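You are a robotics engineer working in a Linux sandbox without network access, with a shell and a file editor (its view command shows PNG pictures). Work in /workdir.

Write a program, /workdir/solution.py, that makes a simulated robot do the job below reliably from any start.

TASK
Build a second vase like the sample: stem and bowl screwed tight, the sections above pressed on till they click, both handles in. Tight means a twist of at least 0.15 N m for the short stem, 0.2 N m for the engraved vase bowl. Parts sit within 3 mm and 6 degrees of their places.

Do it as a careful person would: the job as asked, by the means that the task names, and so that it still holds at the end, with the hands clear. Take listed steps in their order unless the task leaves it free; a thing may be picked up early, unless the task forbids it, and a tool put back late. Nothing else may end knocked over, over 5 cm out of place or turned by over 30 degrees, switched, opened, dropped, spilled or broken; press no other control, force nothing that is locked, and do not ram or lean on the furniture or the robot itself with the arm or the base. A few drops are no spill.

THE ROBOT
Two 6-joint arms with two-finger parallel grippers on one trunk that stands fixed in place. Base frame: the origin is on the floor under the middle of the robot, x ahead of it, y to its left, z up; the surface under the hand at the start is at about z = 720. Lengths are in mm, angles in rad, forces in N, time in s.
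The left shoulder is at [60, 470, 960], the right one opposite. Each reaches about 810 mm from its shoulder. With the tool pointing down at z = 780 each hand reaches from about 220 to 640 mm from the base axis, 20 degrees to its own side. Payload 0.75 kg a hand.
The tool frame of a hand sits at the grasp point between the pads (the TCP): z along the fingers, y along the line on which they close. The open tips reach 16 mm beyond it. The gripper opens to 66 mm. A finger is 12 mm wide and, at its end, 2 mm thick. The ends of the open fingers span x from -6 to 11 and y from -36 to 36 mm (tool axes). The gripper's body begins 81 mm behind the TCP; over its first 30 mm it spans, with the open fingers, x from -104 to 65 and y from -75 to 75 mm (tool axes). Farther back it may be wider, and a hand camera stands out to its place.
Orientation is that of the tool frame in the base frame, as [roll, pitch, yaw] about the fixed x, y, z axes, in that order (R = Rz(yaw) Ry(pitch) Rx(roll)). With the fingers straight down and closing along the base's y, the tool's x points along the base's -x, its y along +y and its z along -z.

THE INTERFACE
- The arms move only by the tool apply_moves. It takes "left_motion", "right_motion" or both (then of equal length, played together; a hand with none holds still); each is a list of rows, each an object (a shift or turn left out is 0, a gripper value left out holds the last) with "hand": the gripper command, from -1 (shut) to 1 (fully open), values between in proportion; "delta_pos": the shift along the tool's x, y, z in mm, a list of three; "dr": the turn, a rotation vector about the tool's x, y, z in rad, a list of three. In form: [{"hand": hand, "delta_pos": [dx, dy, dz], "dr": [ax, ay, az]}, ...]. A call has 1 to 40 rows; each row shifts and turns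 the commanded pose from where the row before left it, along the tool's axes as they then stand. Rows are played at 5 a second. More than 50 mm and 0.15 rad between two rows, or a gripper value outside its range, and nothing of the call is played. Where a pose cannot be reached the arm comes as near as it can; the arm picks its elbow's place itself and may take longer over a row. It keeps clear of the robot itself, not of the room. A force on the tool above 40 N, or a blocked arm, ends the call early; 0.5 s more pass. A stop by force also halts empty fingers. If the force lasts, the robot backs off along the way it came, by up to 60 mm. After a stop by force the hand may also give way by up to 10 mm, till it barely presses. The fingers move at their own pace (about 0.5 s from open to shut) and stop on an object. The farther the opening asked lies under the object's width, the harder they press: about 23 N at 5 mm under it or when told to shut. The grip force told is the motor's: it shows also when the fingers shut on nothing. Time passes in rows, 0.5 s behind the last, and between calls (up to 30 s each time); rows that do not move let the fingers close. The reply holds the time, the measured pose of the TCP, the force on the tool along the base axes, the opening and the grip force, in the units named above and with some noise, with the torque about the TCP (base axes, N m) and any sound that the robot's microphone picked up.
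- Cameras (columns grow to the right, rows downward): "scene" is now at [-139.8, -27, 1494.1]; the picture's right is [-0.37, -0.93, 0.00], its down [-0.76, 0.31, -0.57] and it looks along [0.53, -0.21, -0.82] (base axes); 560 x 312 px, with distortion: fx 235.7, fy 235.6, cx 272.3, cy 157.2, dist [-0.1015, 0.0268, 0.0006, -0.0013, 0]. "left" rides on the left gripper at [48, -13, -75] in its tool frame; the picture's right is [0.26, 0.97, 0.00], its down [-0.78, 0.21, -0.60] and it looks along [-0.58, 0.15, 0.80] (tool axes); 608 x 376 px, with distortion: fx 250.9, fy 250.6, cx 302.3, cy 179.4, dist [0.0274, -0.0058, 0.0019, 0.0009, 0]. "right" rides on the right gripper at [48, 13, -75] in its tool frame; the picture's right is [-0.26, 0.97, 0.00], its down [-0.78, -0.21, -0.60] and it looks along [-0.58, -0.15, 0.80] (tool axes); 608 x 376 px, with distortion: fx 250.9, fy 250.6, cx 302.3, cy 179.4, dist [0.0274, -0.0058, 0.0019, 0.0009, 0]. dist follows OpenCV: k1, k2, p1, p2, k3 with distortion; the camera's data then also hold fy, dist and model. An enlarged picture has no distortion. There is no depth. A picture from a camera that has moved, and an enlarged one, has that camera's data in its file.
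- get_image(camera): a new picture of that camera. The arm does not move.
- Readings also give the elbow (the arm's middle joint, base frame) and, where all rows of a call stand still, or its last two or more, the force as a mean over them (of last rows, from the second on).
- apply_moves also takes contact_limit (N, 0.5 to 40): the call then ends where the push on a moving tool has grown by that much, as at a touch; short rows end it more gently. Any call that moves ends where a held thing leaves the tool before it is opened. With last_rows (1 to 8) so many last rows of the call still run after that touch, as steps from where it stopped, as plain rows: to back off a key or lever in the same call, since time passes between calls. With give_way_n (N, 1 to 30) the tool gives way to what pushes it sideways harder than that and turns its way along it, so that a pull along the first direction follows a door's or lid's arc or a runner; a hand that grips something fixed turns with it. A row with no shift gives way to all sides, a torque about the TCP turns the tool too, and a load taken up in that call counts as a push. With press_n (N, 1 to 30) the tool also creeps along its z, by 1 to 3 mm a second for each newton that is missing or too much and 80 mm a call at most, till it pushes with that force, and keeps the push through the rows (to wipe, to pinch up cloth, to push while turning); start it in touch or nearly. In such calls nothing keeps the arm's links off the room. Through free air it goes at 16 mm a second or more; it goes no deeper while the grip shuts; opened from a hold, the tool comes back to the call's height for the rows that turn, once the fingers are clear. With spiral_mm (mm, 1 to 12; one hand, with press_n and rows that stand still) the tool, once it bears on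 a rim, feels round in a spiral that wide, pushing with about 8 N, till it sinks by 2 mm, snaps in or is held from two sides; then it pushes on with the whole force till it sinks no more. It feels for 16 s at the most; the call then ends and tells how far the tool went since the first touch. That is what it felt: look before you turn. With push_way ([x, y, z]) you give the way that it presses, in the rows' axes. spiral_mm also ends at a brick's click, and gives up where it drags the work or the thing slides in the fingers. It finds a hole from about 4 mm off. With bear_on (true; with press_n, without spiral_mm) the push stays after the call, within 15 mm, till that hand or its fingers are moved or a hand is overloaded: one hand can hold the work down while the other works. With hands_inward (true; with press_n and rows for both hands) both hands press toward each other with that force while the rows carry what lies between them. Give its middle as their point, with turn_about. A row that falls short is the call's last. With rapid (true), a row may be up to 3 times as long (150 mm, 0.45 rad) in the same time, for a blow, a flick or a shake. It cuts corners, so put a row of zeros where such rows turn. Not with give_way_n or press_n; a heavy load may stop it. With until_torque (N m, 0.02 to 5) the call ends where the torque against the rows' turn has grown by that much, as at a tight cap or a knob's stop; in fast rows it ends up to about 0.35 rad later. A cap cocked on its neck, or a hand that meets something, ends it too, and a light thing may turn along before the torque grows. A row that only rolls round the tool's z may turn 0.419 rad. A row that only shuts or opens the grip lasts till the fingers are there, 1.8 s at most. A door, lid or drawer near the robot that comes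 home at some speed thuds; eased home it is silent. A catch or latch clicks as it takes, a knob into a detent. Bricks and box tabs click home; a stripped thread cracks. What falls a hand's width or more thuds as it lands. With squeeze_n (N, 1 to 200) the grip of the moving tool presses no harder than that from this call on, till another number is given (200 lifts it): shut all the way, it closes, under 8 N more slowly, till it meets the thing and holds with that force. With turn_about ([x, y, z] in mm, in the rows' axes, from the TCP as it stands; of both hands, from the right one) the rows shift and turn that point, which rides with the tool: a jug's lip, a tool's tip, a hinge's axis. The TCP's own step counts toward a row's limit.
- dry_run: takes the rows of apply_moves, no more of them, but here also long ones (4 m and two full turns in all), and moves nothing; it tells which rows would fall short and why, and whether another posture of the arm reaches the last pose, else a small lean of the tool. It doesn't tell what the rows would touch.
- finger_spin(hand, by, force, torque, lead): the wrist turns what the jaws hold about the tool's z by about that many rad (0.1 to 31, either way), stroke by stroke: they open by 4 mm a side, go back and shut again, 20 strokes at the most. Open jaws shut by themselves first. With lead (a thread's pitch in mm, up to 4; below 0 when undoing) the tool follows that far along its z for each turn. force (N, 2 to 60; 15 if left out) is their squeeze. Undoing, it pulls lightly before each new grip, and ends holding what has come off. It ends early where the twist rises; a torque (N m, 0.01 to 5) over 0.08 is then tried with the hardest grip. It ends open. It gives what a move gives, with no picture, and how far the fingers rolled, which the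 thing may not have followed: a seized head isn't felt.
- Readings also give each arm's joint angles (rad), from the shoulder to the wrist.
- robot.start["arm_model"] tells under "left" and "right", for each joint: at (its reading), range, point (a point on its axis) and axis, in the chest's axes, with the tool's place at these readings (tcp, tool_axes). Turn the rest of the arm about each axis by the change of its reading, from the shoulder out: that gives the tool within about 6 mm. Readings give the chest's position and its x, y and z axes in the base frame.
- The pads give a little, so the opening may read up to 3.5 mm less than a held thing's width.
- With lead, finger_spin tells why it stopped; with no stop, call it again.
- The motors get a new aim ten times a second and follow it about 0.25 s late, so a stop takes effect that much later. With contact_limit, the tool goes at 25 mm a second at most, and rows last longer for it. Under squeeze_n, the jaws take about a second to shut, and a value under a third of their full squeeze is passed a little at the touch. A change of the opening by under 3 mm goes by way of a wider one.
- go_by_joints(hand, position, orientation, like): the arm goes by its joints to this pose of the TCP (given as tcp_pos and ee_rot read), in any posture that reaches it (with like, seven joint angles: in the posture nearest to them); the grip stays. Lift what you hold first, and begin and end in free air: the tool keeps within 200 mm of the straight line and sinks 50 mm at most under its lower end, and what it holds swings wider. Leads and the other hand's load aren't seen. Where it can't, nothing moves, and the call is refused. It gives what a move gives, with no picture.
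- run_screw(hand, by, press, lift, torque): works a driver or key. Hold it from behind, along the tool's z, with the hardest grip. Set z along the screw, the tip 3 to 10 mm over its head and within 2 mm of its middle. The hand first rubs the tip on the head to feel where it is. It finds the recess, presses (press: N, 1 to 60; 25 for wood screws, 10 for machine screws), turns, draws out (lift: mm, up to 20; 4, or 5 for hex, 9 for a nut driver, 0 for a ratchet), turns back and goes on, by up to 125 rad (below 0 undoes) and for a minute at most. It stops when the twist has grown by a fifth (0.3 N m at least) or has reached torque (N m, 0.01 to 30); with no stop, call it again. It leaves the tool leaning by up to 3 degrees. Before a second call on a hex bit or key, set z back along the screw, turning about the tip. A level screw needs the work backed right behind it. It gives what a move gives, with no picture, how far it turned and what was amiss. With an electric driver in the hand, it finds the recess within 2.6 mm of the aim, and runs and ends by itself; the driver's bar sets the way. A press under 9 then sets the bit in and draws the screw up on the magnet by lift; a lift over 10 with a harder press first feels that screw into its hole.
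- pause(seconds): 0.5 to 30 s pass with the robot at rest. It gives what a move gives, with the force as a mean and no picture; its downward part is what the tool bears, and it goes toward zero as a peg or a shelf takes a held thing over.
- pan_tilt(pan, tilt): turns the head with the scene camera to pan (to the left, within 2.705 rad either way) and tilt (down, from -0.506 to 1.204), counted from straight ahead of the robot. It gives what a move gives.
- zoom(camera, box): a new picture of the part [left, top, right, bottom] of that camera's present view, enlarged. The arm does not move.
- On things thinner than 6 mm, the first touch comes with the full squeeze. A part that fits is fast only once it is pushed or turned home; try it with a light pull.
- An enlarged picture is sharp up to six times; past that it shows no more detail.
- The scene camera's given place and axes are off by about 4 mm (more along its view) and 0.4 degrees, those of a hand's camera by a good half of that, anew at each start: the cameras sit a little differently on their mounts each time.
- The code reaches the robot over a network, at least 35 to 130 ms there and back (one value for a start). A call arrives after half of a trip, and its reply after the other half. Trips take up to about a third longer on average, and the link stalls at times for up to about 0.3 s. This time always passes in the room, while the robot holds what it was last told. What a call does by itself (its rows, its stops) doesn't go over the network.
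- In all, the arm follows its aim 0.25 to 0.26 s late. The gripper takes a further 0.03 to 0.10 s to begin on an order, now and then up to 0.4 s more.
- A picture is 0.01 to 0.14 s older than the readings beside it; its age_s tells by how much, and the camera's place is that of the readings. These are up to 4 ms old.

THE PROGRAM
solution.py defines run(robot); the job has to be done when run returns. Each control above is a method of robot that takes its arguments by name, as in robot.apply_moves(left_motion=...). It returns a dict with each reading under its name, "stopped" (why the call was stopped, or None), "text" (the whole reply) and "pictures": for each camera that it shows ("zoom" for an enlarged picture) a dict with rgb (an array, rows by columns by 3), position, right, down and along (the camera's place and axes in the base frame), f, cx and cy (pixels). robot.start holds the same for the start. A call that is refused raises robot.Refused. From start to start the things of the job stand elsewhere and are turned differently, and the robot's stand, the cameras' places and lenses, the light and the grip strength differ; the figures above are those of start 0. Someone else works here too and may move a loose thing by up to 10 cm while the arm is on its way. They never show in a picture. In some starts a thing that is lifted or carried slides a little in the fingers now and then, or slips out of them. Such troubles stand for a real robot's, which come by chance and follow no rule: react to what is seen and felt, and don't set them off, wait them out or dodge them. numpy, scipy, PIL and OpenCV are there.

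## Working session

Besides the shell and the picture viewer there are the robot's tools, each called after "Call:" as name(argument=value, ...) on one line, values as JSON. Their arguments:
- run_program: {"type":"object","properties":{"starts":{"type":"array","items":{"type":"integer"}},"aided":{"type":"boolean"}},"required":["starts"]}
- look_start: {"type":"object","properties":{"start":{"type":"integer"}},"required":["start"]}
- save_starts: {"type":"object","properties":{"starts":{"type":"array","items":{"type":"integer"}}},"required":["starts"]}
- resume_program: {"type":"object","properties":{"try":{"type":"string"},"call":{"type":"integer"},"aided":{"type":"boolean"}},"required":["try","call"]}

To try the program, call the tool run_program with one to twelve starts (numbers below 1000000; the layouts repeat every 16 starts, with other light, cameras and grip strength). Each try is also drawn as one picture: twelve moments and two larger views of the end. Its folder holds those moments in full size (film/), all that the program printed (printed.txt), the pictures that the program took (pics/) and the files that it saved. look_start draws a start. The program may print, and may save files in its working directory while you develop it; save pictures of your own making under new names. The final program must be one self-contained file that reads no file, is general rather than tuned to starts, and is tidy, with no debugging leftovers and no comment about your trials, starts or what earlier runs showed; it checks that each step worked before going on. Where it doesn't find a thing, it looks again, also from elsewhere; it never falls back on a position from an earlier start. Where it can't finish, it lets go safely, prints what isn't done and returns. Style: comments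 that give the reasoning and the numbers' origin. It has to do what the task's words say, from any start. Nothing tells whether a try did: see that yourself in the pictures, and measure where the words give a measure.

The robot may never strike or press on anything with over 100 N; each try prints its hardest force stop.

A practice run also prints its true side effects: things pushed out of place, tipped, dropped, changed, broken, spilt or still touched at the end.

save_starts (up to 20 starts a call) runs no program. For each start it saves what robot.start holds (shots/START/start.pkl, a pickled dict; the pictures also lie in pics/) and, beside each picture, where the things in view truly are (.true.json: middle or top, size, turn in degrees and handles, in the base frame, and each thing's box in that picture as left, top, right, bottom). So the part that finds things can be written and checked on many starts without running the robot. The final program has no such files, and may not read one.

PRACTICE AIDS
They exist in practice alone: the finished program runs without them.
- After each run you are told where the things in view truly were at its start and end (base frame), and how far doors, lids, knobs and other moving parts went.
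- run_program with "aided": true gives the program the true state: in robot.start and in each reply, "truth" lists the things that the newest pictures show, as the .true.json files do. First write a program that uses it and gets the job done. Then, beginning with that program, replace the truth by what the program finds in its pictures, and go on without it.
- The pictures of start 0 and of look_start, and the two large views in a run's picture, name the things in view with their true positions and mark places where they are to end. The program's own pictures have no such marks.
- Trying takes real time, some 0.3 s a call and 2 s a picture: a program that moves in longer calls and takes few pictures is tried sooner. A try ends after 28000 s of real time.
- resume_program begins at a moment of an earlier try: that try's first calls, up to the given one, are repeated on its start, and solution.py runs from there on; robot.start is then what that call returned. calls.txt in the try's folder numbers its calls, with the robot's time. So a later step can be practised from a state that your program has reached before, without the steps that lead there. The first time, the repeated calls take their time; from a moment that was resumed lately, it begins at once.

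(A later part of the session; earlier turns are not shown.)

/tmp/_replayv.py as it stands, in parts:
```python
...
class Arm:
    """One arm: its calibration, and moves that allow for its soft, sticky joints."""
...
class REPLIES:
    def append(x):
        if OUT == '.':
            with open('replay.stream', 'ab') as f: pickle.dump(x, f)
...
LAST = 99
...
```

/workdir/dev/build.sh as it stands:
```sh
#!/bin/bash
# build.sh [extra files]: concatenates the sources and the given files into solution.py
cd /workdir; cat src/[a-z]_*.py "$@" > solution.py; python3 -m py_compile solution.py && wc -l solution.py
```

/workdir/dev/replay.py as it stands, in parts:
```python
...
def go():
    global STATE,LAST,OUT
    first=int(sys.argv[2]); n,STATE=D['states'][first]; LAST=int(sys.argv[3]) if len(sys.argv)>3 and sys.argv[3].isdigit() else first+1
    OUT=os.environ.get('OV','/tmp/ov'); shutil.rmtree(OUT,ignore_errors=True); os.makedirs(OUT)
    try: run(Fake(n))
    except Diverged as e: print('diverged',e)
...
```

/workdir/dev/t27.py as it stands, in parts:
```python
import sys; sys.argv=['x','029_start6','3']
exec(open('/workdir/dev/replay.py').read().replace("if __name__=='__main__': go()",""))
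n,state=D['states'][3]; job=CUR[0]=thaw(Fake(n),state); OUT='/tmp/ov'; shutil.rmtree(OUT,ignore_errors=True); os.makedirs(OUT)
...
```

```bash
cd /workdir; for r in 0 1 2 3 5 6 7 8 11 12 14 15; do echo "== $r"; grep -n -B4 "something is in the way" runs/031_start$r/log.txt | cut -c1-210; done | head -150
```

```text
== 0
394- 847 1761     observe first vase 711:0.88 top 73:0.41 fing 0.82 part 243:0.92 slid [ 0.8 -0.  -1.3] vase [-2.1 -2.5 -1.4] cam [0.3 0.3 0.6] rel [-0.27 -0.25] z 167.3 tilt 2.9
395- 854 1775       settle 7 calls [-0.18 -0.25 -2.23] [ 0.2 -0.2 -0.1] elbow 0.79
396- 856 1775     observe  vase 702:0.89 top 70:0.44 fing 0.81 part 248:0.90 slid [-0.1  0.  -0.1] vase [0.2 0.1 0.3] cam [0.7 0.6 1. ] rel [-0.06  0.12] z 160.2 tilt 0.4
397- 860 1780       lower 15.9 [-0.33  0.29 10.36] F [2.8 5.5 1.1]
398: 860 1780  TROUBLE something is in the way of the right hand lower < lower < insert < _dropping < add_handle < logged
== 1
102- 209  506     observe first vase 407:0.89 top 224:0.87 fing 0.58 part 419:0.85 slid [-0.2 -0.   0.3] vase [ 0.  -1.9  0.4] cam [-1.4  0.3 -2.1] rel [-2.13  1.81] z 53.5 tilt 1.0
103- 212  511       settle 3 calls [ 0.34 -0.19 -2.07] [-0.3 -0.1 -0. ] elbow 1.03
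104- 214  511     observe  vase 365:0.88 top 218:0.86 fing 0.62 part 412:0.84 slid [ 0. -0. -0.] vase [ 0.  -0.1 -0.1] cam [-1.7  0.5 -2.2] rel [-0.36  0.2 ] z 47.5 tilt 0.4
105- 218  517       lower 12.1 [0.29 1.91 7.55] F [-2.  -3.6  2.2]
106: 218  517  TROUBLE something is in the way of the right hand lower < lower < insert < _dropping < add < logged
--
111- 224  523     observe first vase 404:0.87 top 232:0.86 fing 0.61 part 437:0.85 slid [-0.2 -0.   0.4] vase [-0.2  0.4  0.8] cam [-1.5  0.6 -1.3] rel [0.16 0.3 ] z 54.7 tilt 0.1
112- 227  529       settle 3 calls [ 0.09  0.51 -1.71] [-0.   0.1 -0.1] elbow 1.03
113- 229  529     observe  vase 363:0.88 top 216:0.87 fing 0.64 part 427:0.86 slid [-0. -0. -0.] vase [ 0.3 -0.1 -0.6] cam [-1.3  0.4 -2. ] rel [-0.36 -0.45] z 47.6 tilt 0.2
114- 233  534       lower 12.2 [0.51 1.31 6.92] F [-1.9 -5.   3.3]
115: 233  534  TROUBLE something is in the way of the right hand lower < lower < insert < _dropping < add < logged
== 2
275- 617 1151     observe first vase 686:0.95 top 0:0.00 fing 0.39 part 245:0.92 slid [-0.2 -0.2 -0.3] vase [ 1.9  0.7 -1.2] cam [-1.5  0.2  0.1] rel [-3.25 -1.22] z 168.2 tilt 0.5
276- 636 1180       settle 19 calls [-0.08 -0.29 -1.78] [-0.1 -0.  -0.1] elbow 1.24
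277- 638 1180     observe  vase 683:0.94 top 0:0.00 fing 0.39 part 251:0.88 slid [0.1 0.  0.2] vase [0.3 0.1 0. ] cam [-1.3  0.2  0.2] rel [-0.26  0.19] z 159.7 tilt 0.2
278- 642 1187       lower 15.4 [ 0.27  1.46 10.01] F [-0.2  0.3  4.3]
279: 642 1187  TROUBLE something is in the way of the right hand lower < lower < insert < _dropping < add_handle < logged
--
328- 772 1450     observe  vase 773:0.88 top 56:0.43 fing 0.47 part 249:0.91 slid [ 0.3 -0.   0.5] vase [0.2 0.2 0.3] cam [-1.6  0.7  0.2] rel [-0.35 -0.57] z 157.6 tilt 0.3
329- 781 1466       settle 9 calls [ 0.06  0.   -2.41] [0.  0.  0.2] elbow 1.08
330- 783 1466     observe  vase 756:0.89 top 56:0.38 fing 0.49 part 242:0.91 slid [-0.1 -0.1 -0.4] vase [-0.  -0.4 -0.1] cam [-1.7  0.2  0.4] rel [0.02 0.28] z 161.1 tilt 0.3
331- 788 1473       lower 16.8 [ 0.99  1.93 10.32] F [ 0.5 -0.2  5.5]
332: 788 1473  TROUBLE something is in the way of the right hand lower < lower < insert < _dropping < add_handle < logged
--
337- 795 1483     observe first vase 709:0.88 top 59:0.37 fing 0.49 part 241:0.93 slid [ 0.9  0.2 -0.2] vase [ 0.1  0.2 -0.1] cam [-1.7  0.2 -0. ] rel [ 0.36 -1.02] z 168.4 tilt 3.1
338- 810 1509       settle 15 calls [-0.07 -0.28 -1.19] [-0.3  0.5 -0.1] elbow 1.15
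339- 812 1509     observe  vase 719:0.88 top 55:0.35 fing 0.46 part 249:0.92 slid [ 0.1 -0.1  0.4] vase [ 0.   0.2 -0. ] cam [-1.7  0.2  0. ] rel [0.2  0.16] z 159.1 tilt 0.3
340- 816 1515       lower 14.8 [-0.08  1.51 10.43] F [-0.9 -0.7  5.7]
341: 816 1515  TROUBLE something is in the way of the right hand lower < lower < insert < _dropping < add_handle < logged
== 3
== 5
54- 145  344     observe first vase 384:0.85 top 206:0.78 fing 0.44 part 384:0.84 slid [ 0.  -0.4  0. ] vase [-0.5  2.8  1.3] cam [-4.   2.2  2.1] rel [ 0.24 -3.9 ] z 54.5 tilt 1.6
55- 158  364       settle 13 calls [-0.37 -0.07 -1.81] [-0.   0.4 -0.1] elbow 1.56
56- 160  364     observe  vase 353:0.88 top 189:0.85 fing 0.43 part 365:0.84 slid [ 0. -0. -0.] vase [ 0.3 -0.6  0.4] cam [-4.   1.8  2.4] rel [0.04 0.65] z 46.7 tilt 0.4
57- 164  369       lower 11.3 [-0.5   0.48  7.71] F [-2.3  4.5 11.3]
58: 164  369  TROUBLE something is in the way of the left hand lower < lower < insert < _dropping < add < logged
== 6
== 7
== 8
294- 648 1269     observe first vase 464:0.81 top 217:0.78 fing 0.35 part 246:0.79 slid [-0.8  0.1  1.9] vase [0.4 0.2 1.3] cam [ 0.1  7.2 -0.2] rel [-0.97 -1.51] z 255.6 tilt 1.4
295- 658 1287       settle 10 calls [-0.24  0.32 -1.65] [-0.1  0.1  0.1] elbow 1.11
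296- 660 1287     observe  vase 466:0.80 top 213:0.78 fing 0.38 part 249:0.76 slid [ 0.   0.1 -0.1] vase [-0.1 -0.1 -0.2] cam [-0.1  7.3 -0.3] rel [ 0.39 -0.11] z 254.0 tilt 0.4
297- 664 1293       lower 9.5 [-1.32  1.87  5.07] F [ 2.3 -3.7  3.5]
298: 664 1293  TROUBLE something is in the way of the left hand lower < lower < insert < _dropping < add < logged
== 11
283- 638 1255     observe  vase 739:0.91 top 0:0.00 fing 0.50 part 236:0.87 slid [-0.1 -0.  -0.1] vase [-0.1  0.1 -0.3] cam [ 2.1  5.1 -3.7] rel [ 0.5  -0.56] z 159.4 tilt 0.2
284- 641 1262       settle 3 calls [-0.2  -0.04 -1.09] [ 0.1 -0.2 -0.1] elbow 0.79
285- 643 1262     observe  vase 740:0.90 top 0:0.00 fing 0.48 part 237:0.86 slid [ 0.1  0.  -0. ] vase [ 0.2 -0.   0.3] cam [ 2.4  5.3 -2.9] rel [-0.11 -0.03] z 158.9 tilt 0.3
286- 647 1269       lower 14.6 [-0.48 -0.17 10.23] F [2.  6.2 3.2]
287: 647 1269  TROUBLE something is in the way of the right hand lower < lower < insert < _dropping < add_handle < logged
--
292- 654 1281     observe first vase 729:0.91 top 0:0.00 fing 0.49 part 227:0.88 slid [-0.1 -0.2  1.4] vase [-0.2  0.3 -0.4] cam [ 2.   5.5 -3.4] rel [-0.42  0.28] z 165.8 tilt 0.5
293- 670 1308       settle 16 calls [-0.1  -0.2  -1.16] [ 0.2 -0.1  0.1] elbow 0.78
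294- 672 1308     observe  vase 750:0.90 top 0:0.00 fing 0.48 part 235:0.89 slid [ 0.3 -0.  -0.1] vase [ 0.4 -0.2  0. ] cam [ 2.4  5.4 -3.5] rel [-0.36  0.19] z 159.4 tilt 0.5
295- 675 1314       lower 15.1 [-0.38  0.1  12.31] F [1.8 5.4 1. ]
296: 675 1314  TROUBLE something is in the way of the right hand lower < lower < insert < _dropping < add_handle < logged
--
301- 682 1326     observe first vase 718:0.91 top 0:0.00 fing 0.49 part 218:0.91 slid [ 0.5 -0.1  0. ] vase [0.1 0.3 0.2] cam [ 2.6  5.8 -3.1] rel [-0.46 -0.47] z 169.7 tilt 1.0
302- 687 1334       settle 5 calls [-0.12 -0.01 -1.91] [ 0.1  0.1 -0.1] elbow 0.79
303- 689 1334     observe  vase 733:0.89 top 0:0.00 fing 0.49 part 234:0.88 slid [-0.  -0.  -0.1] vase [-0.2 -0.2 -0.3] cam [ 2.4  5.5 -3.3] rel [0.38 0.18] z 160.5 tilt 0.2
304- 693 1342       lower 16.2 [-0.67 -0.25 10.92] F [3.2 5.6 2.8]
305: 693 1342  TROUBLE something is in the way of the right hand lower < lower < insert < _dropping < add_handle < logged
--
310- 700 1354     observe first vase 722:0.92 top 0:0.00 fing 0.49 part 221:0.89 slid [-0.  -0.1  1.9] vase [0.1 0.5 0.2] cam [ 2.4  6.1 -3.2] rel [-0.08 -0.05] z 166.7 tilt 0.8
311- 713 1375       settle 13 calls [ 0.09  0.26 -2.14] [ 0.3  0.1 -0.2] elbow 0.78
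312- 715 1375     observe  vase 745:0.90 top 0:0.00 fing 0.48 part 235:0.87 slid [ 0.2 -0.  -0.2] vase [-0.  -0.7  0. ] cam [ 2.4  5.3 -3.1] rel [-0.14  0.22] z 160.4 tilt 0.4
313- 719 1382       lower 16.1 [-0.68 -0.11 10.47] F [1.9 6.3 1.4]
314: 719 1382  TROUBLE something is in the way of the right hand lower < lower < insert < _dropping < add_handle < logged
== 12
303- 624 1212     observe  vase 344:0.90 top 311:0.90 fing 0.80 part 213:0.54 slid [ 0.1 -0.2 -0.4] vase [-0.2  0.2  0.1] cam [ 0.9 -0.8 -4.2] rel [ 0.4  -1.16] z 232.2 tilt 0.5
304- 625 1214       settle 1 calls [ 0.19  0.12 -2.47] [-0.5 -0.4 -0.1] elbow 1.49
305- 627 1214     observe  vase 346:0.90 top 315:0.90 fing 0.81 part 202:0.60 slid [-0.4  0.3  0.5] vase [-0.   0.  -0.1] cam [ 0.9 -1.  -4.3] rel [-0.24  0.51] z 232.7 tilt 1.8
306- 630 1219       lower 10.2 [-0.52  1.25  7.06] F [ 0.2 -0.1  2.4]
307: 630 1219  TROUBLE something is in the way of the right hand lower < lower < insert < _dropping < add < logged
--
315- 642 1232     observe  vase 318:0.89 top 283:0.88 fing 0.81 part 248:0.63 slid [-0.5 -0.2  1. ] vase [-0.  -0.2  0. ] cam [ 1.2 -0.4 -4. ] rel [0.44 0.75] z 230.5 tilt 0.6
316- 645 1237       settle 3 calls [ 0.35  0.32 -2.36] [-0.1 -0.  -0. ] elbow 1.47
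317- 647 1237     observe  vase 347:0.90 top 313:0.90 fing 0.80 part 223:0.54 slid [ 0.2  0.1 -0.1] vase [-0.1 -0.2 -0.2] cam [ 1.  -0.5 -4.2] rel [-0.46 -0.35] z 232.6 tilt 0.5
318- 650 1242       lower 10.1 [-0.33  1.48  6.94] F [-0.1 -1.5  2.4]
319: 650 1242  TROUBLE something is in the way of the right hand lower < lower < insert < _dropping < add < logged
--
324- 656 1247     observe first vase 349:0.89 top 327:0.88 fing 0.76 part 198:0.57 slid [ 0.8 -0.2 -0.9] vase [0.2 0.3 0.2] cam [ 1.4 -0.3 -3.9] rel [ 0.05 -2.12] z 242.5 tilt 2.0
325- 660 1254       settle 4 calls [ 0.07 -0.48 -1.67] [-0.2  0.3  0.1] elbow 1.53
326- 662 1254     observe  vase 349:0.90 top 319:0.91 fing 0.76 part 214:0.55 slid [-0.1 -0.2 -0.1] vase [-0.2 -0.1  0.1] cam [ 1.1 -0.3 -3.9] rel [0.39 0.48] z 231.7 tilt 0.9
327- 665 1259       lower 9.2 [-0.19  1.32  6.71] F [ 0.2 -1.3  4.2]
328: 665 1259  TROUBLE something is in the way of the right hand lower < lower < insert < _dropping < add < logged
--
334- 671 1266     observe first vase 347:0.88 top 325:0.88 fing 0.76 part 190:0.61 slid [ 0.9 -0.5 -2. ] vase [-0.4  0.2 -0.2] cam [ 0.7  0.2 -3.9] rel [ 1.05 -2.68] z 240.5 tilt 2.1
335- 674 1272       settle 3 calls [-0.41 -0.16 -2.25] [0.2 0.1 0.1] elbow 1.37
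336- 676 1272     observe  vase 346:0.90 top 312:0.89 fing 0.77 part 208:0.55 slid [ 0.1  0.1 -0.2] vase [ 0.3 -0.   0.1] cam [ 1.2 -0.8 -4.1] rel [ 0.03 -0.1 ] z 232.3 tilt 0.6
337- 679 1277       lower 9.8 [-0.99  0.92  7.1 ] F [ 1.3 -0.4  3.6]
338: 679 1277  TROUBLE something is in the way of the right hand lower < lower < insert < _dropping < add < logged
--
343- 685 1284     observe first vase 359:0.89 top 333:0.88 fing 0.82 part 216:0.54 slid [ 1.7 -0.7 -2.7] vase [-0.2  0.6  0. ] cam [ 0.7  0.9 -3.9] rel [ 1.69 -3.7 ] z 239.4 tilt 0.6
344- 693 1297       settle 8 calls [ 0.15 -0.34 -1.64] [-0.1  0.5 -0.2] elbow 1.14
345- 695 1297     observe  vase 347:0.89 top 308:0.88 fing 0.87 part 236:0.58 slid [ 0.3 -0.7 -0.9] vase [ 0.3 -0.1  0. ] cam [ 1.   0.8 -3.9] rel [ 0.44 -0.42] z 231.9 tilt 2.0
346- 698 1302       lower 9.4 [-0.65  0.87  7.04] F [0.6 1.6 4.6]
347: 698 1302  TROUBLE something is in the way of the right hand lower < lower < insert < _dropping < add < logged
== 14
== 15
```

```bash
cd /workdir; cat dev/replay.py; cat dev/truth.py; cat dev/resume.sh; ls dev; ls runs/031_start1 | head -20; head -c 1500 runs/031_start1/calls.txt
```

```text
# replay.py RUN FIRST [LAST] [own]: replays steps offline against the recorded replies; overlays go to /tmp/ov
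import sys,glob,pickle,os,shutil
os.environ['OMP_NUM_THREADS']=os.environ['OPENBLAS_NUM_THREADS']='1'
folder=glob.glob('/workdir/runs/%s'%(sys.argv[1].rstrip('/') if 'start' in sys.argv[1] else sys.argv[1]+'*'))[0]
src=open(folder+'/solution.py').read() if 'own' in sys.argv else ''.join(open(f).read() for f in sorted(glob.glob('/workdir/src/[a-z]_*.py'))+['/workdir/dev/wrap.py'])
open('/tmp/_replay%s.py' % os.environ.get('OV','')[-1:] + '','w').write(src); exec(compile(src,'/tmp/_replay%s.py' % os.environ.get('OV','')[-1:] + '','exec'))
D=pickle.load(open(folder+'/replay.pkl','rb'))
if 'replies' not in D:
    D['replies']=[]
    with open(folder+'/replay.stream','rb') as f:
        while f.peek(1): D['replies'].append(pickle.load(f))
class Diverged(BaseException): pass
class Fake:
    class Refused(Exception): pass
    def __init__(s,n): s.start=D['start']; s.queue=[r for r in D['replies'] if r[0]>n]
    def __getattr__(s,name):
        def f(**kw):
            if not s.queue or s.queue[0][1]!=name: raise Diverged(name,s.queue[0][:2] if s.queue else None)
            _,_,r=s.queue.pop(0)
            if isinstance(r,str): raise s.Refused(r)
            return {**r,'pictures':{k:{**p,'rgb':cv2.imdecode(p['rgb'],1)} for k,p in r['pictures'].items()}}
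        return f
def go():
    global STATE,LAST,OUT
    first=int(sys.argv[2]); n,STATE=D['states'][first]; LAST=int(sys.argv[3]) if len(sys.argv)>3 and sys.argv[3].isdigit() else first+1
    OUT=os.environ.get('OV','/tmp/ov'); shutil.rmtree(OUT,ignore_errors=True); os.makedirs(OUT)
    try: run(Fake(n))
    except Diverged as e: print('diverged',e)
if __name__=='__main__': go()
# truth.py RUN FROM TO [words]: the true states in the replies
import pickle,sys,glob
f=glob.glob('/workdir/runs/%s/replay.stream'%sys.argv[1])[0]; words=sys.argv[4:]
with open(f,'rb') as g:
    while g.peek(1):
        n,name,r=pickle.load(g)
        if isinstance(r,str) or not int(sys.argv[2])<=n<=int(sys.argv[3]): continue
        T=[t for t in r.get('truth') or [] if not words or any(w in t['name'] for w in words)]
        if T: print(n,name,' '.join('%s %s y%.0f t%s;'%(t['name'].split()[-1],[int(x) for x in t['centre']],t['yaw'],t['tilt']) for t in T))
#!/bin/bash
# resume.sh RUN STEP [LAST]: builds solution.py to go on from that step of that run, and tells the call
cd /workdir; python3 - "$@" <<'P'
import pickle,sys,glob
run=glob.glob('runs/%s*'%sys.argv[1])[0]; n,state=pickle.load(open(run+'/replay.pkl','rb'))['states'][int(sys.argv[2])]
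open('dev/_state.py','w').write('STATE = %r\nLAST = %s\n'%(state,sys.argv[3] if len(sys.argv)>3 else 99)); print(run,'call',n)
P
dev/build.sh dev/wrap.py dev/_state.py
_all.py
_exp.py
_state.py
base.py
build.sh
drops.py
dry.py
ed.py
fitprof.py
kin.py
layouts.py
lib.py
mont.py
off.py
old
pfit.py
profiles.py
rect.py
replay.py
resume.sh
show.py
src_old
src_v029
src_v031
surv.py
t19.py
t20.py
t21.py
t22.py
t23.py
t24.py
t25.py
t26.py
t27.py
t28.py
t29.py
truth.py
wrap.py
calls.txt
film
film.png
log.txt
pics
printed.txt
replay.pkl
replay.stream
solution.py
1 0.8 s go_by_joints
2 1.6 s go_by_joints
3 2.8 s pan_tilt
4 2.9 s get_image
5 11.4 s apply_moves
6 18.3 s apply_moves
7 18.3 s zoom
8 18.4 s zoom
9 18.5 s zoom
10 18.6 s zoom
11 18.7 s zoom
12 18.8 s zoom
13 39.5 s apply_moves
14 39.6 s get_image
15 45.1 s apply_moves
16 45.2 s get_image
17 53.1 s apply_moves
18 53.2 s get_image
19 57.2 s apply_moves
20 57.3 s get_image
21 64.2 s apply_moves
22 64.3 s get_image
23 68.5 s apply_moves
24 68.6 s get_image
25 77.8 s apply_moves
26 86.6 s apply_moves
27 88.4 s apply_moves
28 88.5 s get_image
29 94.3 s apply_moves
30 94.4 s get_image
31 101.8 s apply_moves
32 101.9 s get_image
33 107.9 s apply_moves
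34 108.0 s get_image
35 116.3 s apply_moves
36 116.3 s get_image
37 121.6 s apply_moves
38 121.7 s get_image
39 129.9 s apply_moves
40 148.0 s apply_moves
41 151.4 s apply_moves
42 151.4 s zoom
43 154.0 s apply_moves
44 155.1 s apply_moves
45 156.1 s apply_moves
46 157.1 s apply_moves
47 158.7 s apply_moves
48 160.3 s apply_moves
49 161.2 s apply_moves
50 162.0 s apply_moves
51 163.6 s apply_moves
52 165.2 s apply_moves
53 173.9 s apply_moves
54 174.6 s apply_moves
55 174.7 s zoom
56 177.0 s apply_moves
57 178.0 s apply_moves
58 178.9 s apply_moves
59 180.1 s apply_moves
60 181.7 s apply_moves
61 184.1 s apply_moves
62 193.9 s apply_moves
63 195.5 s apply_moves
64 203.5 s apply_moves
65 203.5 s zoom
66 206.0 s apply_moves
67 207.6 s apply_moves
68 208.8 s apply_moves
69 209.8 s apply_moves
70 211.3 s apply_moves
71 212.9 s apply_moves
```

```bash
cd /workdir; cat > dev/t30.py <<'E'
# t30.py RUN STEP [LAST]: each shift inside lower(), with the joints' slack
import sys,os
sys.argv.append('own'); os.environ['OV']='/tmp/ovx'
exec(open('/workdir/dev/replay.py').read().replace("if __name__=='__main__': go()",""))
_shift=Arm.shift; _lower=Arm.lower; flag=[0]
def shift(s,by,step=2.):
    q,a,T=s.q,s.aim,s.tool; _shift(s,by,step)
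    if flag[0]: print('  %4d by'%s.cell.ncalls,np.round(by,1),'got',(s.tool-T)[:3,3].round(1),'daim',(1000*(s.aim-a)).round(1),'dq',(1000*(s.q-q)).round(1),'slack',(1000*(s.q-s.aim)).round(0),'F',s.force)
def lower(s,by,stride,**k):
    flag[0]=stride<3
    if flag[0]: print('LOWER',s.hand,'%.1f'%by,'q',s.q.round(2),'slack',(1000*(s.q-s.aim)).round(1),'sag',(1000*s.friction[:,0]).round(1),'play',(1000*s.friction[:,1]).round(1),'way',s.way)
    try: _lower(s,by,stride,**k)
    finally: flag[0]=0
Arm.shift=shift; Arm.lower=lower
cv2.imwrite=lambda *a:None
go()
E
export OMP_NUM_THREADS=1 OPENBLAS_NUM_THREADS=1; (python3 dev/t30.py 031_start1 3 > /tmp/a1.txt 2>&1; python3 dev/t30.py 031_start2 13 15 > /tmp/a2.txt 2>&1) & python3 dev/t30.py 031_start11 13 15 > /tmp/a11.txt 2>&1; wait; cut -c1-230 /tmp/a1.txt /tmp/a2.txt /tmp/a11.txt
```

```text
164 add ('stem',) Trouble: the left arm stopped: stopped in row 20 (left hand): the held thing left the tool; the commanded pose is now the measured one
LOWER right 12.1 q [ 1.09  0.97  1.03 -0.16  0.56  0.2 ] slack [-1.2 11.  24.4  4.8 -1.  -6.8] sag [ 2.4 27.1 15.9  0.6  1.7 -4. ] play [ 5.2 16.1  8.7  2.7  2.5  4.4] way [ 1.  1. -1.]
   215 by [ 0.7 -0.4 -2.5] got [-0.1 -0.4 -2.7] daim [-1.4  4.5  0.   0.4 -4.6 -1. ] dq [-0.2  4.6 -0.2 -0.2 -1.9 -0.1] slack [ 0. 11. 24.  4.  2. -6.] F [-2.  -4.7 -0.2]
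   216 by [ 0.   0.  -2.5] got [ 0.   0.8 -1.6] daim [ 0.1  4.3  0.4 -1.3 -4.6  1.5] dq [ 0.3  4.1 -1.  -0.3 -7.   1.9] slack [ 0. 11. 23.  5. -1. -5.] F [-0.7 -2.2  0.1]
   217 by [ 0.  -0.  -2.5] got [ 0.1  0.4 -0.3] daim [ 0.1  4.3  0.3 -1.3 -4.6  1.6] dq [ 0.3  1.1 -0.2 -1.8 -3.3  0.2] slack [ 1.  8. 22.  5.  1. -7.] F [-0.9 -3.2  0.8]
   218 by [ 0.  -0.  -2.5] got [0.2 1.  0.1] daim [ 0.1  4.4  0.2 -1.3 -4.5  1.6] dq [ 0.1  1.2 -0.3 -0.1 -7.  -0. ] slack [ 1.  4. 22.  6. -2. -8.] F [-2.  -3.6  2.2]
218 add ('stem',) Trouble: something is in the way of the right hand
LOWER right 12.2 q [ 1.04  0.97  1.03  0.14  0.56 -0.31] slack [ -2.2  11.7  23.6   4.2   2.7 -11.3] sag [ 3.  27.8 14.8  2.7  1.2 -6.1] play [ 5.3 16.3  8.7  2.4  2.4  4. ] way [ 1.  1. -1.]
   230 by [ 1.3 -0.7 -2.5] got [ 0.   0.3 -1.6] daim [-2.8  4.4 -0.   4.  -4.  -6. ] dq [ 0.3  4.1 -2.   0.1 -2.5  0.1] slack [ 1. 11. 22.  0.  4. -5.] F [-1.9 -5.  -0.1]
   231 by [ 0.  -0.  -2.5] got [ 0.1  0.1 -2.4] daim [-0.   4.3  0.4  1.1 -4.7 -1.4] dq [-0.2  4.6 -0.4  1.9 -4.9 -0. ] slack [ 1. 12. 21.  1.  4. -4.] F [-2.  -2.9  0. ]
   232 by [ 0.  -0.  -2.5] got [ 0.   0.2 -1.1] daim [-0.   4.3  0.3  1.2 -4.6 -1.4] dq [ 0.2  2.5 -1.1  0.  -1.7  0. ] slack [ 1. 10. 19. -0.  7. -3.] F [-3.1 -4.8  2.1]
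   233 by [ 0.  -0.  -2.5] got [ 0.3  0.7 -0.2] daim [-0.   4.4  0.3  1.2 -4.6 -1.4] dq [ 0.3  1.5 -0.4  0.1 -5.2  0. ] slack [ 1.  7. 19. -1.  6. -1.] F [-1.9 -5.   3.3]
233 add ('stem',) Trouble: something is in the way of the right hand
LOWER left 9.9 q [ 0.82  0.61  1.62 -0.02  0.82  0.16] slack [-5.5 11.5 -1.1 -0.3  3.  -1.4] sag [ 1.4 23.7  9.2 -0.5  1.9  0.3] play [ 6.1 15.8  8.   2.4  2.   5.4] way [1. 1. 1.]
   279 by [ 1.9  1.8 -2.5] got [-0.7  0.7 -2.4] daim [-5.5  5.   0.9  0.7 -5.9 -5.9] dq [ 0.5  3.6  3.1 -1.7 -3.9  0.1] slack [ 1. 10.  1. -3.  5.  5.] F [ 0.1  0.  -0.9]
   280 by [ 0.   0.  -2.5] got [ 0.2 -0.4 -2.3] daim [ 0.   5.   1.  -0.1 -6.   0.2] dq [-0.2  4.5  1.4  1.8 -8.6 -0.1] slack [ 0. 10.  2. -1.  2.  4.] F [ 0.9 -1.9  0.8]
   281 by [ 0.   0.  -2.5] got [ 0.  -0.2 -2.5] daim [ 0.   5.   0.9 -0.1 -5.9  0.2] dq [ 0.7  5.7 -0.4 -1.6 -5.2  0.2] slack [ 1. 10.  0. -2.  3.  4.] F [ 1.1 -0.4  0.9]
   282 by [ 0.   0.  -2.3] got [-0.   0.1 -2. ] daim [ 0.   4.6  0.9 -0.1 -5.5  0.2] dq [-0.1  4.2  0.5 -0.  -4.  -0. ] slack [ 1. 10. -0. -2.  5.  4.] F [0.7 0.1 1.4]
stopped
 287  639 END real 25 cpu 23
LOWER right 15.4 q [ 1.06  0.5   1.24  0.06  0.94 -0.01] slack [-7.9  8.3  4.7  3.6  4.7 -6.8] sag [ 0.2 21.6 12.7 -1.   1.2  0.9] play [ 5.6 12.2  7.   1.9  2.6  4.7] way [1. 1. 1.]
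   639 by [ 4.1 -2.2 -2.5] got [-0.6  0.5 -3.2] daim [ -9.3   1.9   5.1   5.7  -6.4 -12. ] dq [ 0.7  2.5  6.6  2.2 -9.4 -2.1] slack [2. 9. 6. 0. 2. 3.] F [ 0.8 -0.6  1.1]
   640 by [ 0.  -0.  -2.5] got [ 0.2  0.4 -1.8] daim [-0.1  1.7  5.5  0.4 -7.2 -0.7] dq [-0.3  2.2  2.6  0.9 -5.9 -1.9] slack [2. 9. 3. 1. 3. 2.] F [0.1 0.  1.1]
   641 by [ 0.  -0.  -2.5] got [ 0.5  0.5 -0.3] daim [-0.1  1.8  5.4  0.4 -7.1 -0.7] dq [-0.2 -0.4  3.4 -0.1 -8.4 -0.1] slack [2. 7. 1. 0. 2. 3.] F [-0.4  0.   6.3]
   642 by [ 0.  -0.  -2.5] got [ 0.1  0.1 -0.2] daim [-0.1  1.8  5.3  0.4 -7.1 -0.7] dq [-0.1 -0.1  1.3  0.1 -2.5 -1.9] slack [ 2.  5. -3. -0.  6.  1.] F [-0.2  0.3  4.3]
642 add_handle (1,) Trouble: something is in the way of the right hand
LOWER right 14.6 q [ 1.06  0.49  1.27  0.07  0.9  -0.01] slack [-5.4  8.2  5.6  0.5  3.3 -0.1] sag [ 0.3 22.9 14.8  0.3  0.8  0.2] play [ 5.6 12.4  7.6  1.8  2.6  4.4] way [1. 1. 1.]
   664 by [ 2.8 -1.5 -2.5] got [-0.3  0.  -2. ] daim [-6.5  1.7  5.6  4.4 -6.8 -8.8] dq [ 0.1  1.9  3.2  1.4 -3.6  0.1] slack [ 1.  8.  3. -3.  7.  9.] F [-0.4  0.1  1.1]
   665 by [ 0.  -0.  -2.5] got [-0.2 -0.1 -3. ] daim [-0.1  1.8  5.6  0.5 -7.3 -0.8] dq [ 0.3  1.7  7.3  0.2 -8.7 -1.9] slack [ 1.  8.  5. -3.  5.  8.] F [-0.6  0.4 -0.2]
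   666 by [ 0.   0.  -2.5] got [ 0.1 -0.1 -3.3] daim [-0.1  1.8  5.5  0.5 -7.3 -0.8] dq [-0.4  2.6  6.7  1.3 -8.9 -1.2] slack [ 1.  9.  6. -2.  4.  7.] F [0.4 1.6 1.3]
   667 by [ 0.   0.  -2.5] got [ 0.1  0.1 -0.4] daim [-0.1  1.9  5.4  0.5 -7.3 -0.8] dq [-0.   0.2  1.3 -0.  -2.9 -0. ] slack [ 1.  8.  2. -3.  8.  8.] F [-0.1  0.3  0.9]
   668 by [ 0.   0.  -2.5] got [ 0.   0.3 -3.1] daim [-0.1  1.9  5.3  0.5 -7.2 -0.8] dq [ 0.2  4.7  2.   0.1 -4.3 -0. ] slack [ 2. 10. -1. -3. 11.  9.] F [-0.4 -0.4  0.3]
   669 by [ 0.  -0.  -2.5] got [ 0.  -0.3 -3.5] daim [-0.1  2.   5.2  0.5 -7.2 -0.8] dq [ -0.7   0.8  11.3   1.9 -14.1  -3.9] slack [ 1.  9.  5. -2.  4.  6.] F [0.6 0.5 2.4]
695 add_handle (2,) Trouble: the left arm stopped: stopped in row 23 (left hand): the held thing left the tool; the commanded pose is now the measured one
LOWER right 16.8 q [ 1.02  0.59  1.08  0.2   1.06 -0.3 ] slack [-6.2  3.4  9.  -8.3  5.3  4.3] sag [-1.8 20.  12.3 -2.2  3.5  1.3] play [ 5.8 12.3  7.5  2.   2.5  4.6] way [1. 1. 1.]
   784 by [ 3.3 -1.8 -2.5] got [-0.5  0.5 -2.9] daim [-7.2  1.7  5.3  4.2 -5.4 -9.8] dq [  0.5   3.1   4.3   3.2  -6.2 -10. ] slack [ 1.  5.  8. -9.  5.  4.] F [-0.3  1.4  0.2]
   785 by [ 0.  -0.  -2.5] got [-0.2 -0.2 -1.9] daim [-0.   1.1  6.4  0.9 -7.3 -1.9] dq [ 0.3  0.5  5.4  0.2 -4.9 -1.8] slack [  2.   4.   7. -10.   7.   4.] F [0.9 0.8 0.9]
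   786 by [ 0.  -0.  -2.5] got [ 0.4  0.5 -1. ] daim [-0.   1.2  6.3  0.9 -7.3 -1.9] dq [-0.5  0.7  3.3  1.8 -7.4 -2.1] slack [ 1.  4.  4. -9.  7.  4.] F [-0.4 -0.4  4.8]
   787 by [ 0.  -0.  -2.5] got [ 0.4  0.6 -0.1] daim [-0.   1.2  6.1  1.  -7.2 -1.9] dq [ 0.   0.5  0.6  0.1 -4.6 -1. ] slack [  1.   3.  -1. -10.   9.   5.] F [-0.3 -0.4  5.2]
   788 by [ 0.  -0.  -2.5] got [ 0.9  0.5 -0.5] daim [-0.   1.3  6.   1.  -7.2 -1.9] dq [-1.4  0.   3.3  3.1 -8.8 -2.1] slack [-0.  2. -4. -8.  8.  5.] F [ 0.5 -0.2  5.5]
788 add_handle (2,) Trouble: something is in the way of the right hand
LOWER right 14.8 q [ 1.02  0.56  1.15  0.21  0.98 -0.32] slack [ -6.6   5.1   5.8 -10.    4.5   7.7] sag [-1.9 25.7  9.9 -3.4  5.   2. ] play [ 5.8 12.2  7.4  1.9  2.4  4.5] way [1. 1. 1.]
   813 by [ 3.4 -1.9 -2.5] got [-0.8  0.3 -2.9] daim [ -7.6   2.    4.7   5.   -4.9 -10.7] dq [  0.4   1.8   6.7   5.1  -7.5 -10.2] slack [  1.   5.   8. -10.   2.   8.] F [-0.6 -0.4  1.2]
   814 by [ 0.  -0.  -2.5] got [ 0.1  0.2 -1.3] daim [-0.1  1.5  5.8  1.2 -7.2 -2.1] dq [ 0.3  0.9  3.3  0.  -5.4  0.1] slack [  2.   4.   5. -11.   4.  10.] F [-0.3 -0.4  1.2]
   815 by [ 0.  -0.  -2.5] got [ 0.2  0.2 -0.1] daim [-0.1  1.6  5.7  1.2 -7.1 -2.1] dq [-0.  -0.2  1.4  0.1 -3.3 -2. ] slack [  2.   2.   1. -12.   8.  11.] F [-0.1 -0.7  4.9]
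   816 by [ 0.  -0.  -2.5] got [ 0.5  0.8 -0.1] daim [-0.1  1.7  5.6  1.2 -7.1 -2.1] dq [-0.8  0.2  1.9  3.8 -7.2 -4. ] slack [  1.   1.  -3. -10.   7.   9.] F [-0.9 -0.7  5.7]
816 add_handle (2,) Trouble: something is in the way of the right hand
LOWER right 13.5 q [ 1.01  0.54  1.2   0.24  0.92 -0.35] slack [-4.4  8.7 -0.2 -6.5 10.7  7.4] sag [-1.9 22.2 11.1 -3.8  5.6  2.3] play [ 5.8 12.1  7.7  1.9  2.5  4.4] way [1. 1. 1.]
   843 by [ 2.3 -1.2 -2.5] got [-0.7 -0.  -2.6] daim [-5.2  2.2  4.8  4.4 -5.5 -8.5] dq [-0.1  1.9  5.4  4.9 -4.7 -9.1] slack [ 1.  8.  0. -6. 11.  7.] F [0.6 0.7 0.8]
   844 by [ 0.   0.  -2.5] got [ 0.2  0.2 -0.9] daim [-0.1  1.6  5.7  1.5 -7.  -2.4] dq [ 0.2 -0.1  4.   0.1 -6.9 -2. ] slack [ 1.  7. -1. -7. 12.  7.] F [-0.7 -0.1  3.8]
   845 by [ 0.  -0.  -2.5] got [ 0.4  0.4 -0.1] daim [-0.1  1.7  5.6  1.5 -7.  -2.4] dq [-0.9  0.3  1.   4.  -4.2 -5.1] slack [ 0.  5. -6. -5. 14.  5.] F [-0.8 -1.6  4.2]
   846 by [ 0.  -0.  -2.5] got [-0.  -0.5 -6.4] daim [-0.1  1.7  5.5  1.5 -7.  -2.5] dq [ -0.2   5.   12.2   2.  -13.8  -4. ] slack [ 0.  9.  1. -5.  8.  3.] F [1.  0.9 0.5]
   847 by [ 0.  -0.  -2.5] got [-0.1 -0.1 -1.4] daim [-0.1  1.8  5.4  1.6 -6.9 -2.5] dq [ 0.1 -0.3  5.8  1.  -7.  -1.1] slack [ 0.  7.  1. -5.  7.  5.] F [0.5 1.2 1.1]
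   848 by [ 0.  -0.  -1.9] got [-0.   0.2 -1.6] daim [ 0.1  1.6  3.6  1.1 -5.  -1.6] dq [ 0.3  2.4  0.9  0.2 -2.2 -1.9] slack [ 1.  7. -1. -6. 10.  4.] F [0.4 0.4 2. ]
stopped
 853 1572 END real 40 cpu 38
LOWER right 14.6 q [ 1.14  0.75  0.79 -0.01  1.2  -0.02] slack [-7.8 45.5 -5.5  5.  10.  -7.3] sag [ 0.3 26.6  9.3 -2.2  3.2  1.9] play [ 6.6 14.7  9.5  2.9  2.9  6.1] way [ 1. -1.  1.]
   644 by [ 4.4 -2.  -2.5] got [-0.7 -0.1 -1.4] daim [-9.  -1.  10.2  4.2 -9.3 -9.6] dq [ 0.6 -2.6  9.3  1.2 -6.8  0. ] slack [ 2. 44. -6.  2. 12.  2.] F [ 2.6  4.2 -0.8]
   645 by [ 0.   0.  -2.5] got [-0.  -0.2 -2.5] daim [ 0.1 -0.7  9.8 -0.1 -9.1  0.2] dq [-0.1 -0.8  9.5 -0.  -8.2 -0. ] slack [ 2. 44. -7.  2. 13.  2.] F [ 3.2  5.5 -0.3]
   646 by [ 0.   0.  -2.5] got [ 0.  -0.1 -0.6] daim [ 0.1 -0.6  9.5 -0.1 -9.   0.2] dq [ -0.1  -4.7  11.6  -0.  -11.   -0. ] slack [ 1. 40. -5.  2. 11.  2.] F [2.3 4.4 0.2]
   647 by [ 0.   0.  -2.5] got [0.2 0.3 0. ] daim [ 0.1 -0.4  9.3 -0.1 -8.8  0.2] dq [-0.1 -1.9  4.6 -0.  -6.9  0. ] slack [ 1. 38. -9.  2. 13.  2.] F [2.  6.2 3.2]
647 add_handle (1,) Trouble: something is in the way of the right hand
LOWER right 15.1 q [ 1.14  0.76  0.78 -0.01  1.21 -0.01] slack [-6.1 46.5 -4.2  1.9  8.5 -3.3] sag [ 0.7 22.7 12.  -1.4  2.3  1.9] play [ 6.6 15.3 10.6  2.9  3.2  6. ] way [ 1. -1.  1.]
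   673 by [ 3.5 -1.6 -2.5] got [-1.  -0.7 -1.8] daim [-6.9 -1.4 11.   3.2 -9.7 -7.3] dq [  0.9  -6.5  17.8   0.3 -11.4   0.1] slack [ 2. 41.  3. -1.  7.  4.] F [ 2.6  6.8 -0.5]
   674 by [ 0.   0.  -2.5] got [0.3 0.7 0.4] daim [ 0.1 -0.9 10.2 -0.1 -9.3  0.2] dq [-0.5  0.1 -0.5  1.7 -3.5 -0.1] slack [ 1. 42. -8.  1. 13.  4.] F [1.4 5.  0. ]
   675 by [ 0.   0.  -2.5] got [ 0.4  0.2 -1.4] daim [ 0.1 -0.8  9.9 -0.1 -9.1  0.2] dq [-0.4 -1.1  7.5 -0.1 -9.  -0. ] slack [  1.  42. -11.   1.  13.   4.] F [1.8 5.4 1. ]
675 add_handle (1,) Trouble: something is in the way of the right hand
LOWER right 16.2 q [ 1.14  0.75  0.79 -0.01  1.2  -0.02] slack [-6.9 41.3  2.5  1.4  3.3 -7.9] sag [ 0.3 23.2 17.  -1.4  0.7  2.4] play [ 6.6 15.6 11.2  2.9  3.4  5.9] way [ 1. -1.  1.]
   690 by [ 4.  -1.8 -2.5] got [-0.4 -0.  -1.7] daim [-8.1 -1.2 10.6  3.7 -9.5 -8.5] dq [ 0.4 -2.2 10.   0.3 -8.8  0. ] slack [ 2. 40.  2. -2.  4.  1.] F [2.7 7.6 0. ]
   691 by [ 0.   0.  -2.5] got [-0.2  0.1 -1.8] daim [ 0.1 -0.8 10.  -0.1 -9.2  0.2] dq [ 0.3 -0.7  7.2  0.1 -7.   0. ] slack [ 2. 41. -1. -2.  6.  1.] F [2.1 6.6 0.7]
   692 by [ 0.  -0.  -2.5] got [-0.  -0.  -1.7] daim [ 0.1 -0.7  9.7 -0.1 -9.1  0.2] dq [ 0.  -1.9  9.6  0.  -9.4  0. ] slack [ 2. 39. -1. -2.  6.  0.] F [3.1 6.5 2. ]
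   693 by [ 0.  -0.  -2.5] got [-0.1 -0.3 -0.1] daim [ 0.1 -0.5  9.5 -0.1 -8.9  0.2] dq [-0.  -4.2  8.7  0.  -7.2  0. ] slack [ 2. 36. -2. -2.  7.  0.] F [3.2 5.6 2.8]
693 add_handle (1,) Trouble: something is in the way of the right hand
LOWER right 16.1 q [ 1.14  0.75  0.78 -0.01  1.21 -0.02] slack [-6.1 44.4 -4.2  3.1 10.4 -8.7] sag [ 0.3 23.9 11.3  1.3  2.1  1.9] play [ 6.5 15.6 11.4  2.8  3.5  5.8] way [ 1. -1.  1.]
   716 by [ 3.5 -1.6 -2.5] got [-0.3  0.1 -1.6] daim [-7.1 -1.4 10.9  3.3 -9.6 -7.5] dq [ 0.5 -2.4 10.3  0.1 -9.6 -0. ] slack [ 2. 43. -5. -0. 10. -1.] F [ 2.7  4.1 -0.6]
   717 by [ 0.  -0.  -2.5] got [-0.3  0.  -3.2] daim [ 0.1 -0.9 10.1 -0.1 -9.2  0.2] dq [  0.3  -0.1  10.8   0.2 -10.    0. ] slack [ 2. 44. -4.  0. 10. -1.] F [ 4.6  7.8 -0.1]
   718 by [ 0.  -0.  -2.5] got [ 0.2  0.3 -0.4] daim [ 0.1 -0.7  9.9 -0.1 -9.1  0.2] dq [-0.  -0.9  3.7 -0.  -5.4  0. ] slack [  2.  44. -10.   0.  13.  -2.] F [3.4 6.2 0.8]
   719 by [ 0.  -0.  -2.5] got [-0.3 -0.5 -0.4] daim [ 0.1 -0.6  9.6 -0.1 -9.   0.2] dq [  0.1  -7.8  16.8   0.  -13.8   0. ] slack [ 2. 37. -3.  0.  9. -2.] F [1.9 6.3 1.4]
719 add_handle (1,) Trouble: something is in the way of the right hand
LOWER right 15.6 q [ 1.14  0.73  0.82 -0.01  1.18 -0.01] slack [-7.  11.5  1.   3.8  7.6 -5. ] sag [ 0.1 28.5 10.6  0.5  4.2  0.1] play [ 6.5 15.5 11.9  2.7  3.8  5.7] way [1. 1. 1.]
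   768 by [ 4.  -1.8 -2.5] got [-0.2  0.1 -5.2] daim [-8.  -0.4  9.   3.6 -8.7 -8.6] dq [  0.3   2.4  12.1   0.  -12.    0. ] slack [ 1. 14.  4.  0.  4.  4.] F [1.3 1.7 1.5]
   769 by [ 0.  -0.  -2.5] got [ 0.2  0.4 -0.2] daim [ 0.1  0.   8.3 -0.1 -8.3  0.2] dq [-0.  -0.2  1.8  0.1 -4.1 -0. ] slack [ 1. 14. -2.  0.  9.  3.] F [-0.1  1.1  2.5]
   770 by [ 0.  -0.  -2.5] got [ 0.2  0.3 -3.5] daim [ 0.1  0.2  8.1 -0.1 -8.2  0.2] dq [ -0.1   0.   12.3  -0.  -14.8   0. ] slack [ 1. 14.  2.  1.  2.  3.] F [1.7 1.9 1.5]
   771 by [ 0.  -0.  -2.5] got [-0.1 -0.1 -2.8] daim [ 0.1  0.3  7.9 -0.1 -8.1  0.2] dq [ 0.1  0.1  9.1  0.  -9.   0. ] slack [ 1. 14.  3.  1.  1.  3.] F [0.8 1.2 0.4]
   772 by [ 0.  -0.  -2.5] got [-0.   0.  -0.4] daim [ 0.1  0.4  7.7 -0.1 -8.1  0.2] dq [-0.4 -0.2  1.9  1.8 -2.  -1. ] slack [ 0. 13. -3.  3.  7.  2.] F [0.9 1.9 0.4]
   773 by [ 0.  -0.  -2.5] got [ 0.   0.2 -2.5] daim [ 0.1  0.5  7.5 -0.1 -8.   0.2] dq [ 0.1  0.4  7.7  0.  -9.   0. ] slack [ 0. 13. -3.  3.  6.  1.] F [0.8 1.9 1. ]
   774 by [ 0.  -0.  -0.9] got [ 0.  -0.2 -1.3] daim [-0.  -0.1  3.1 -0.  -3.   0. ] dq [-0.2  0.1  3.8 -0.  -3.3 -0. ] slack [ 0. 13. -2.  3.  6.  1.] F [0.4 1.  2.8]
800 add_handle (2,) Trouble: the left arm stopped: stopped in row 20 (left hand): the held thing left the tool; the commanded pose is now the measured one
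LOWER right 14.5 q [ 1.14  0.74  0.84  0.03  1.07 -0.13] slack [-6.5  8.   8.9  1.   3.8 -3.4] sag [-4.  20.1 22.  -0.3  0.2 -2.1] play [ 6.2 15.2 11.3  2.3  3.6  5.1] way [1. 1. 1.]
   890 by [ 3.8 -1.7 -2.5] got [-0.3 -0.  -2.6] daim [-7.5  0.   8.5  4.4 -8.2 -9. ] dq [-0.   0.6  7.4  1.9 -6.9 -2.1] slack [ 1.  9.  8. -1.  5.  4.] F [-0.2  1.2  1.2]
   891 by [ 0.   0.  -2.5] got [-0.2 -0.  -2.4] daim [ 0.1  0.3  7.8  0.1 -8.1 -0.3] dq [ 0.3 -0.3  8.5  0.3 -8.4 -1.8] slack [ 1.  8.  9. -1.  5.  2.] F [0.6 1.2 0.7]
   892 by [ 0.   0.  -2.5] got [ 0.3 -0.1 -3. ] daim [ 0.1  0.4  7.6  0.1 -8.  -0.3] dq [ -0.3   0.2   9.7  -0.1 -10.3  -0. ] slack [ 1.  8. 11. -2.  3.  2.] F [0.7 2.9 1.3]
   893 by [ 0.   0.  -2.5] got [-0.1 -0.1 -2.2] daim [ 0.1  0.5  7.5  0.1 -8.  -0.3] dq [ 0.2 -0.1  7.5  0.1 -7.4 -0. ] slack [ 1.  7. 11. -2.  3.  2.] F [0.1 2.2 1.3]
   894 by [ 0.   0.  -2.5] got [ 0.  -0.1 -2.3] daim [ 0.1  0.6  7.3  0.1 -7.9 -0.3] dq [-0.3  0.1  7.4  0.8 -7.6 -0.1] slack [ 1.  7. 11. -1.  3.  3.] F [0.8 2.1 0.5]
   895 by [ 0.   0.  -1.7] got [-0.2  0.  -1.8] daim [ 0.1  0.5  4.7  0.1 -5.2 -0.1] dq [ 0.3  0.2  5.8  0.1 -6.3  0.1] slack [ 1.  6. 12. -1.  2.  3.] F [0.6 2.9 1.1]
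stopped
 900 1738 END real 46 cpu 42
```

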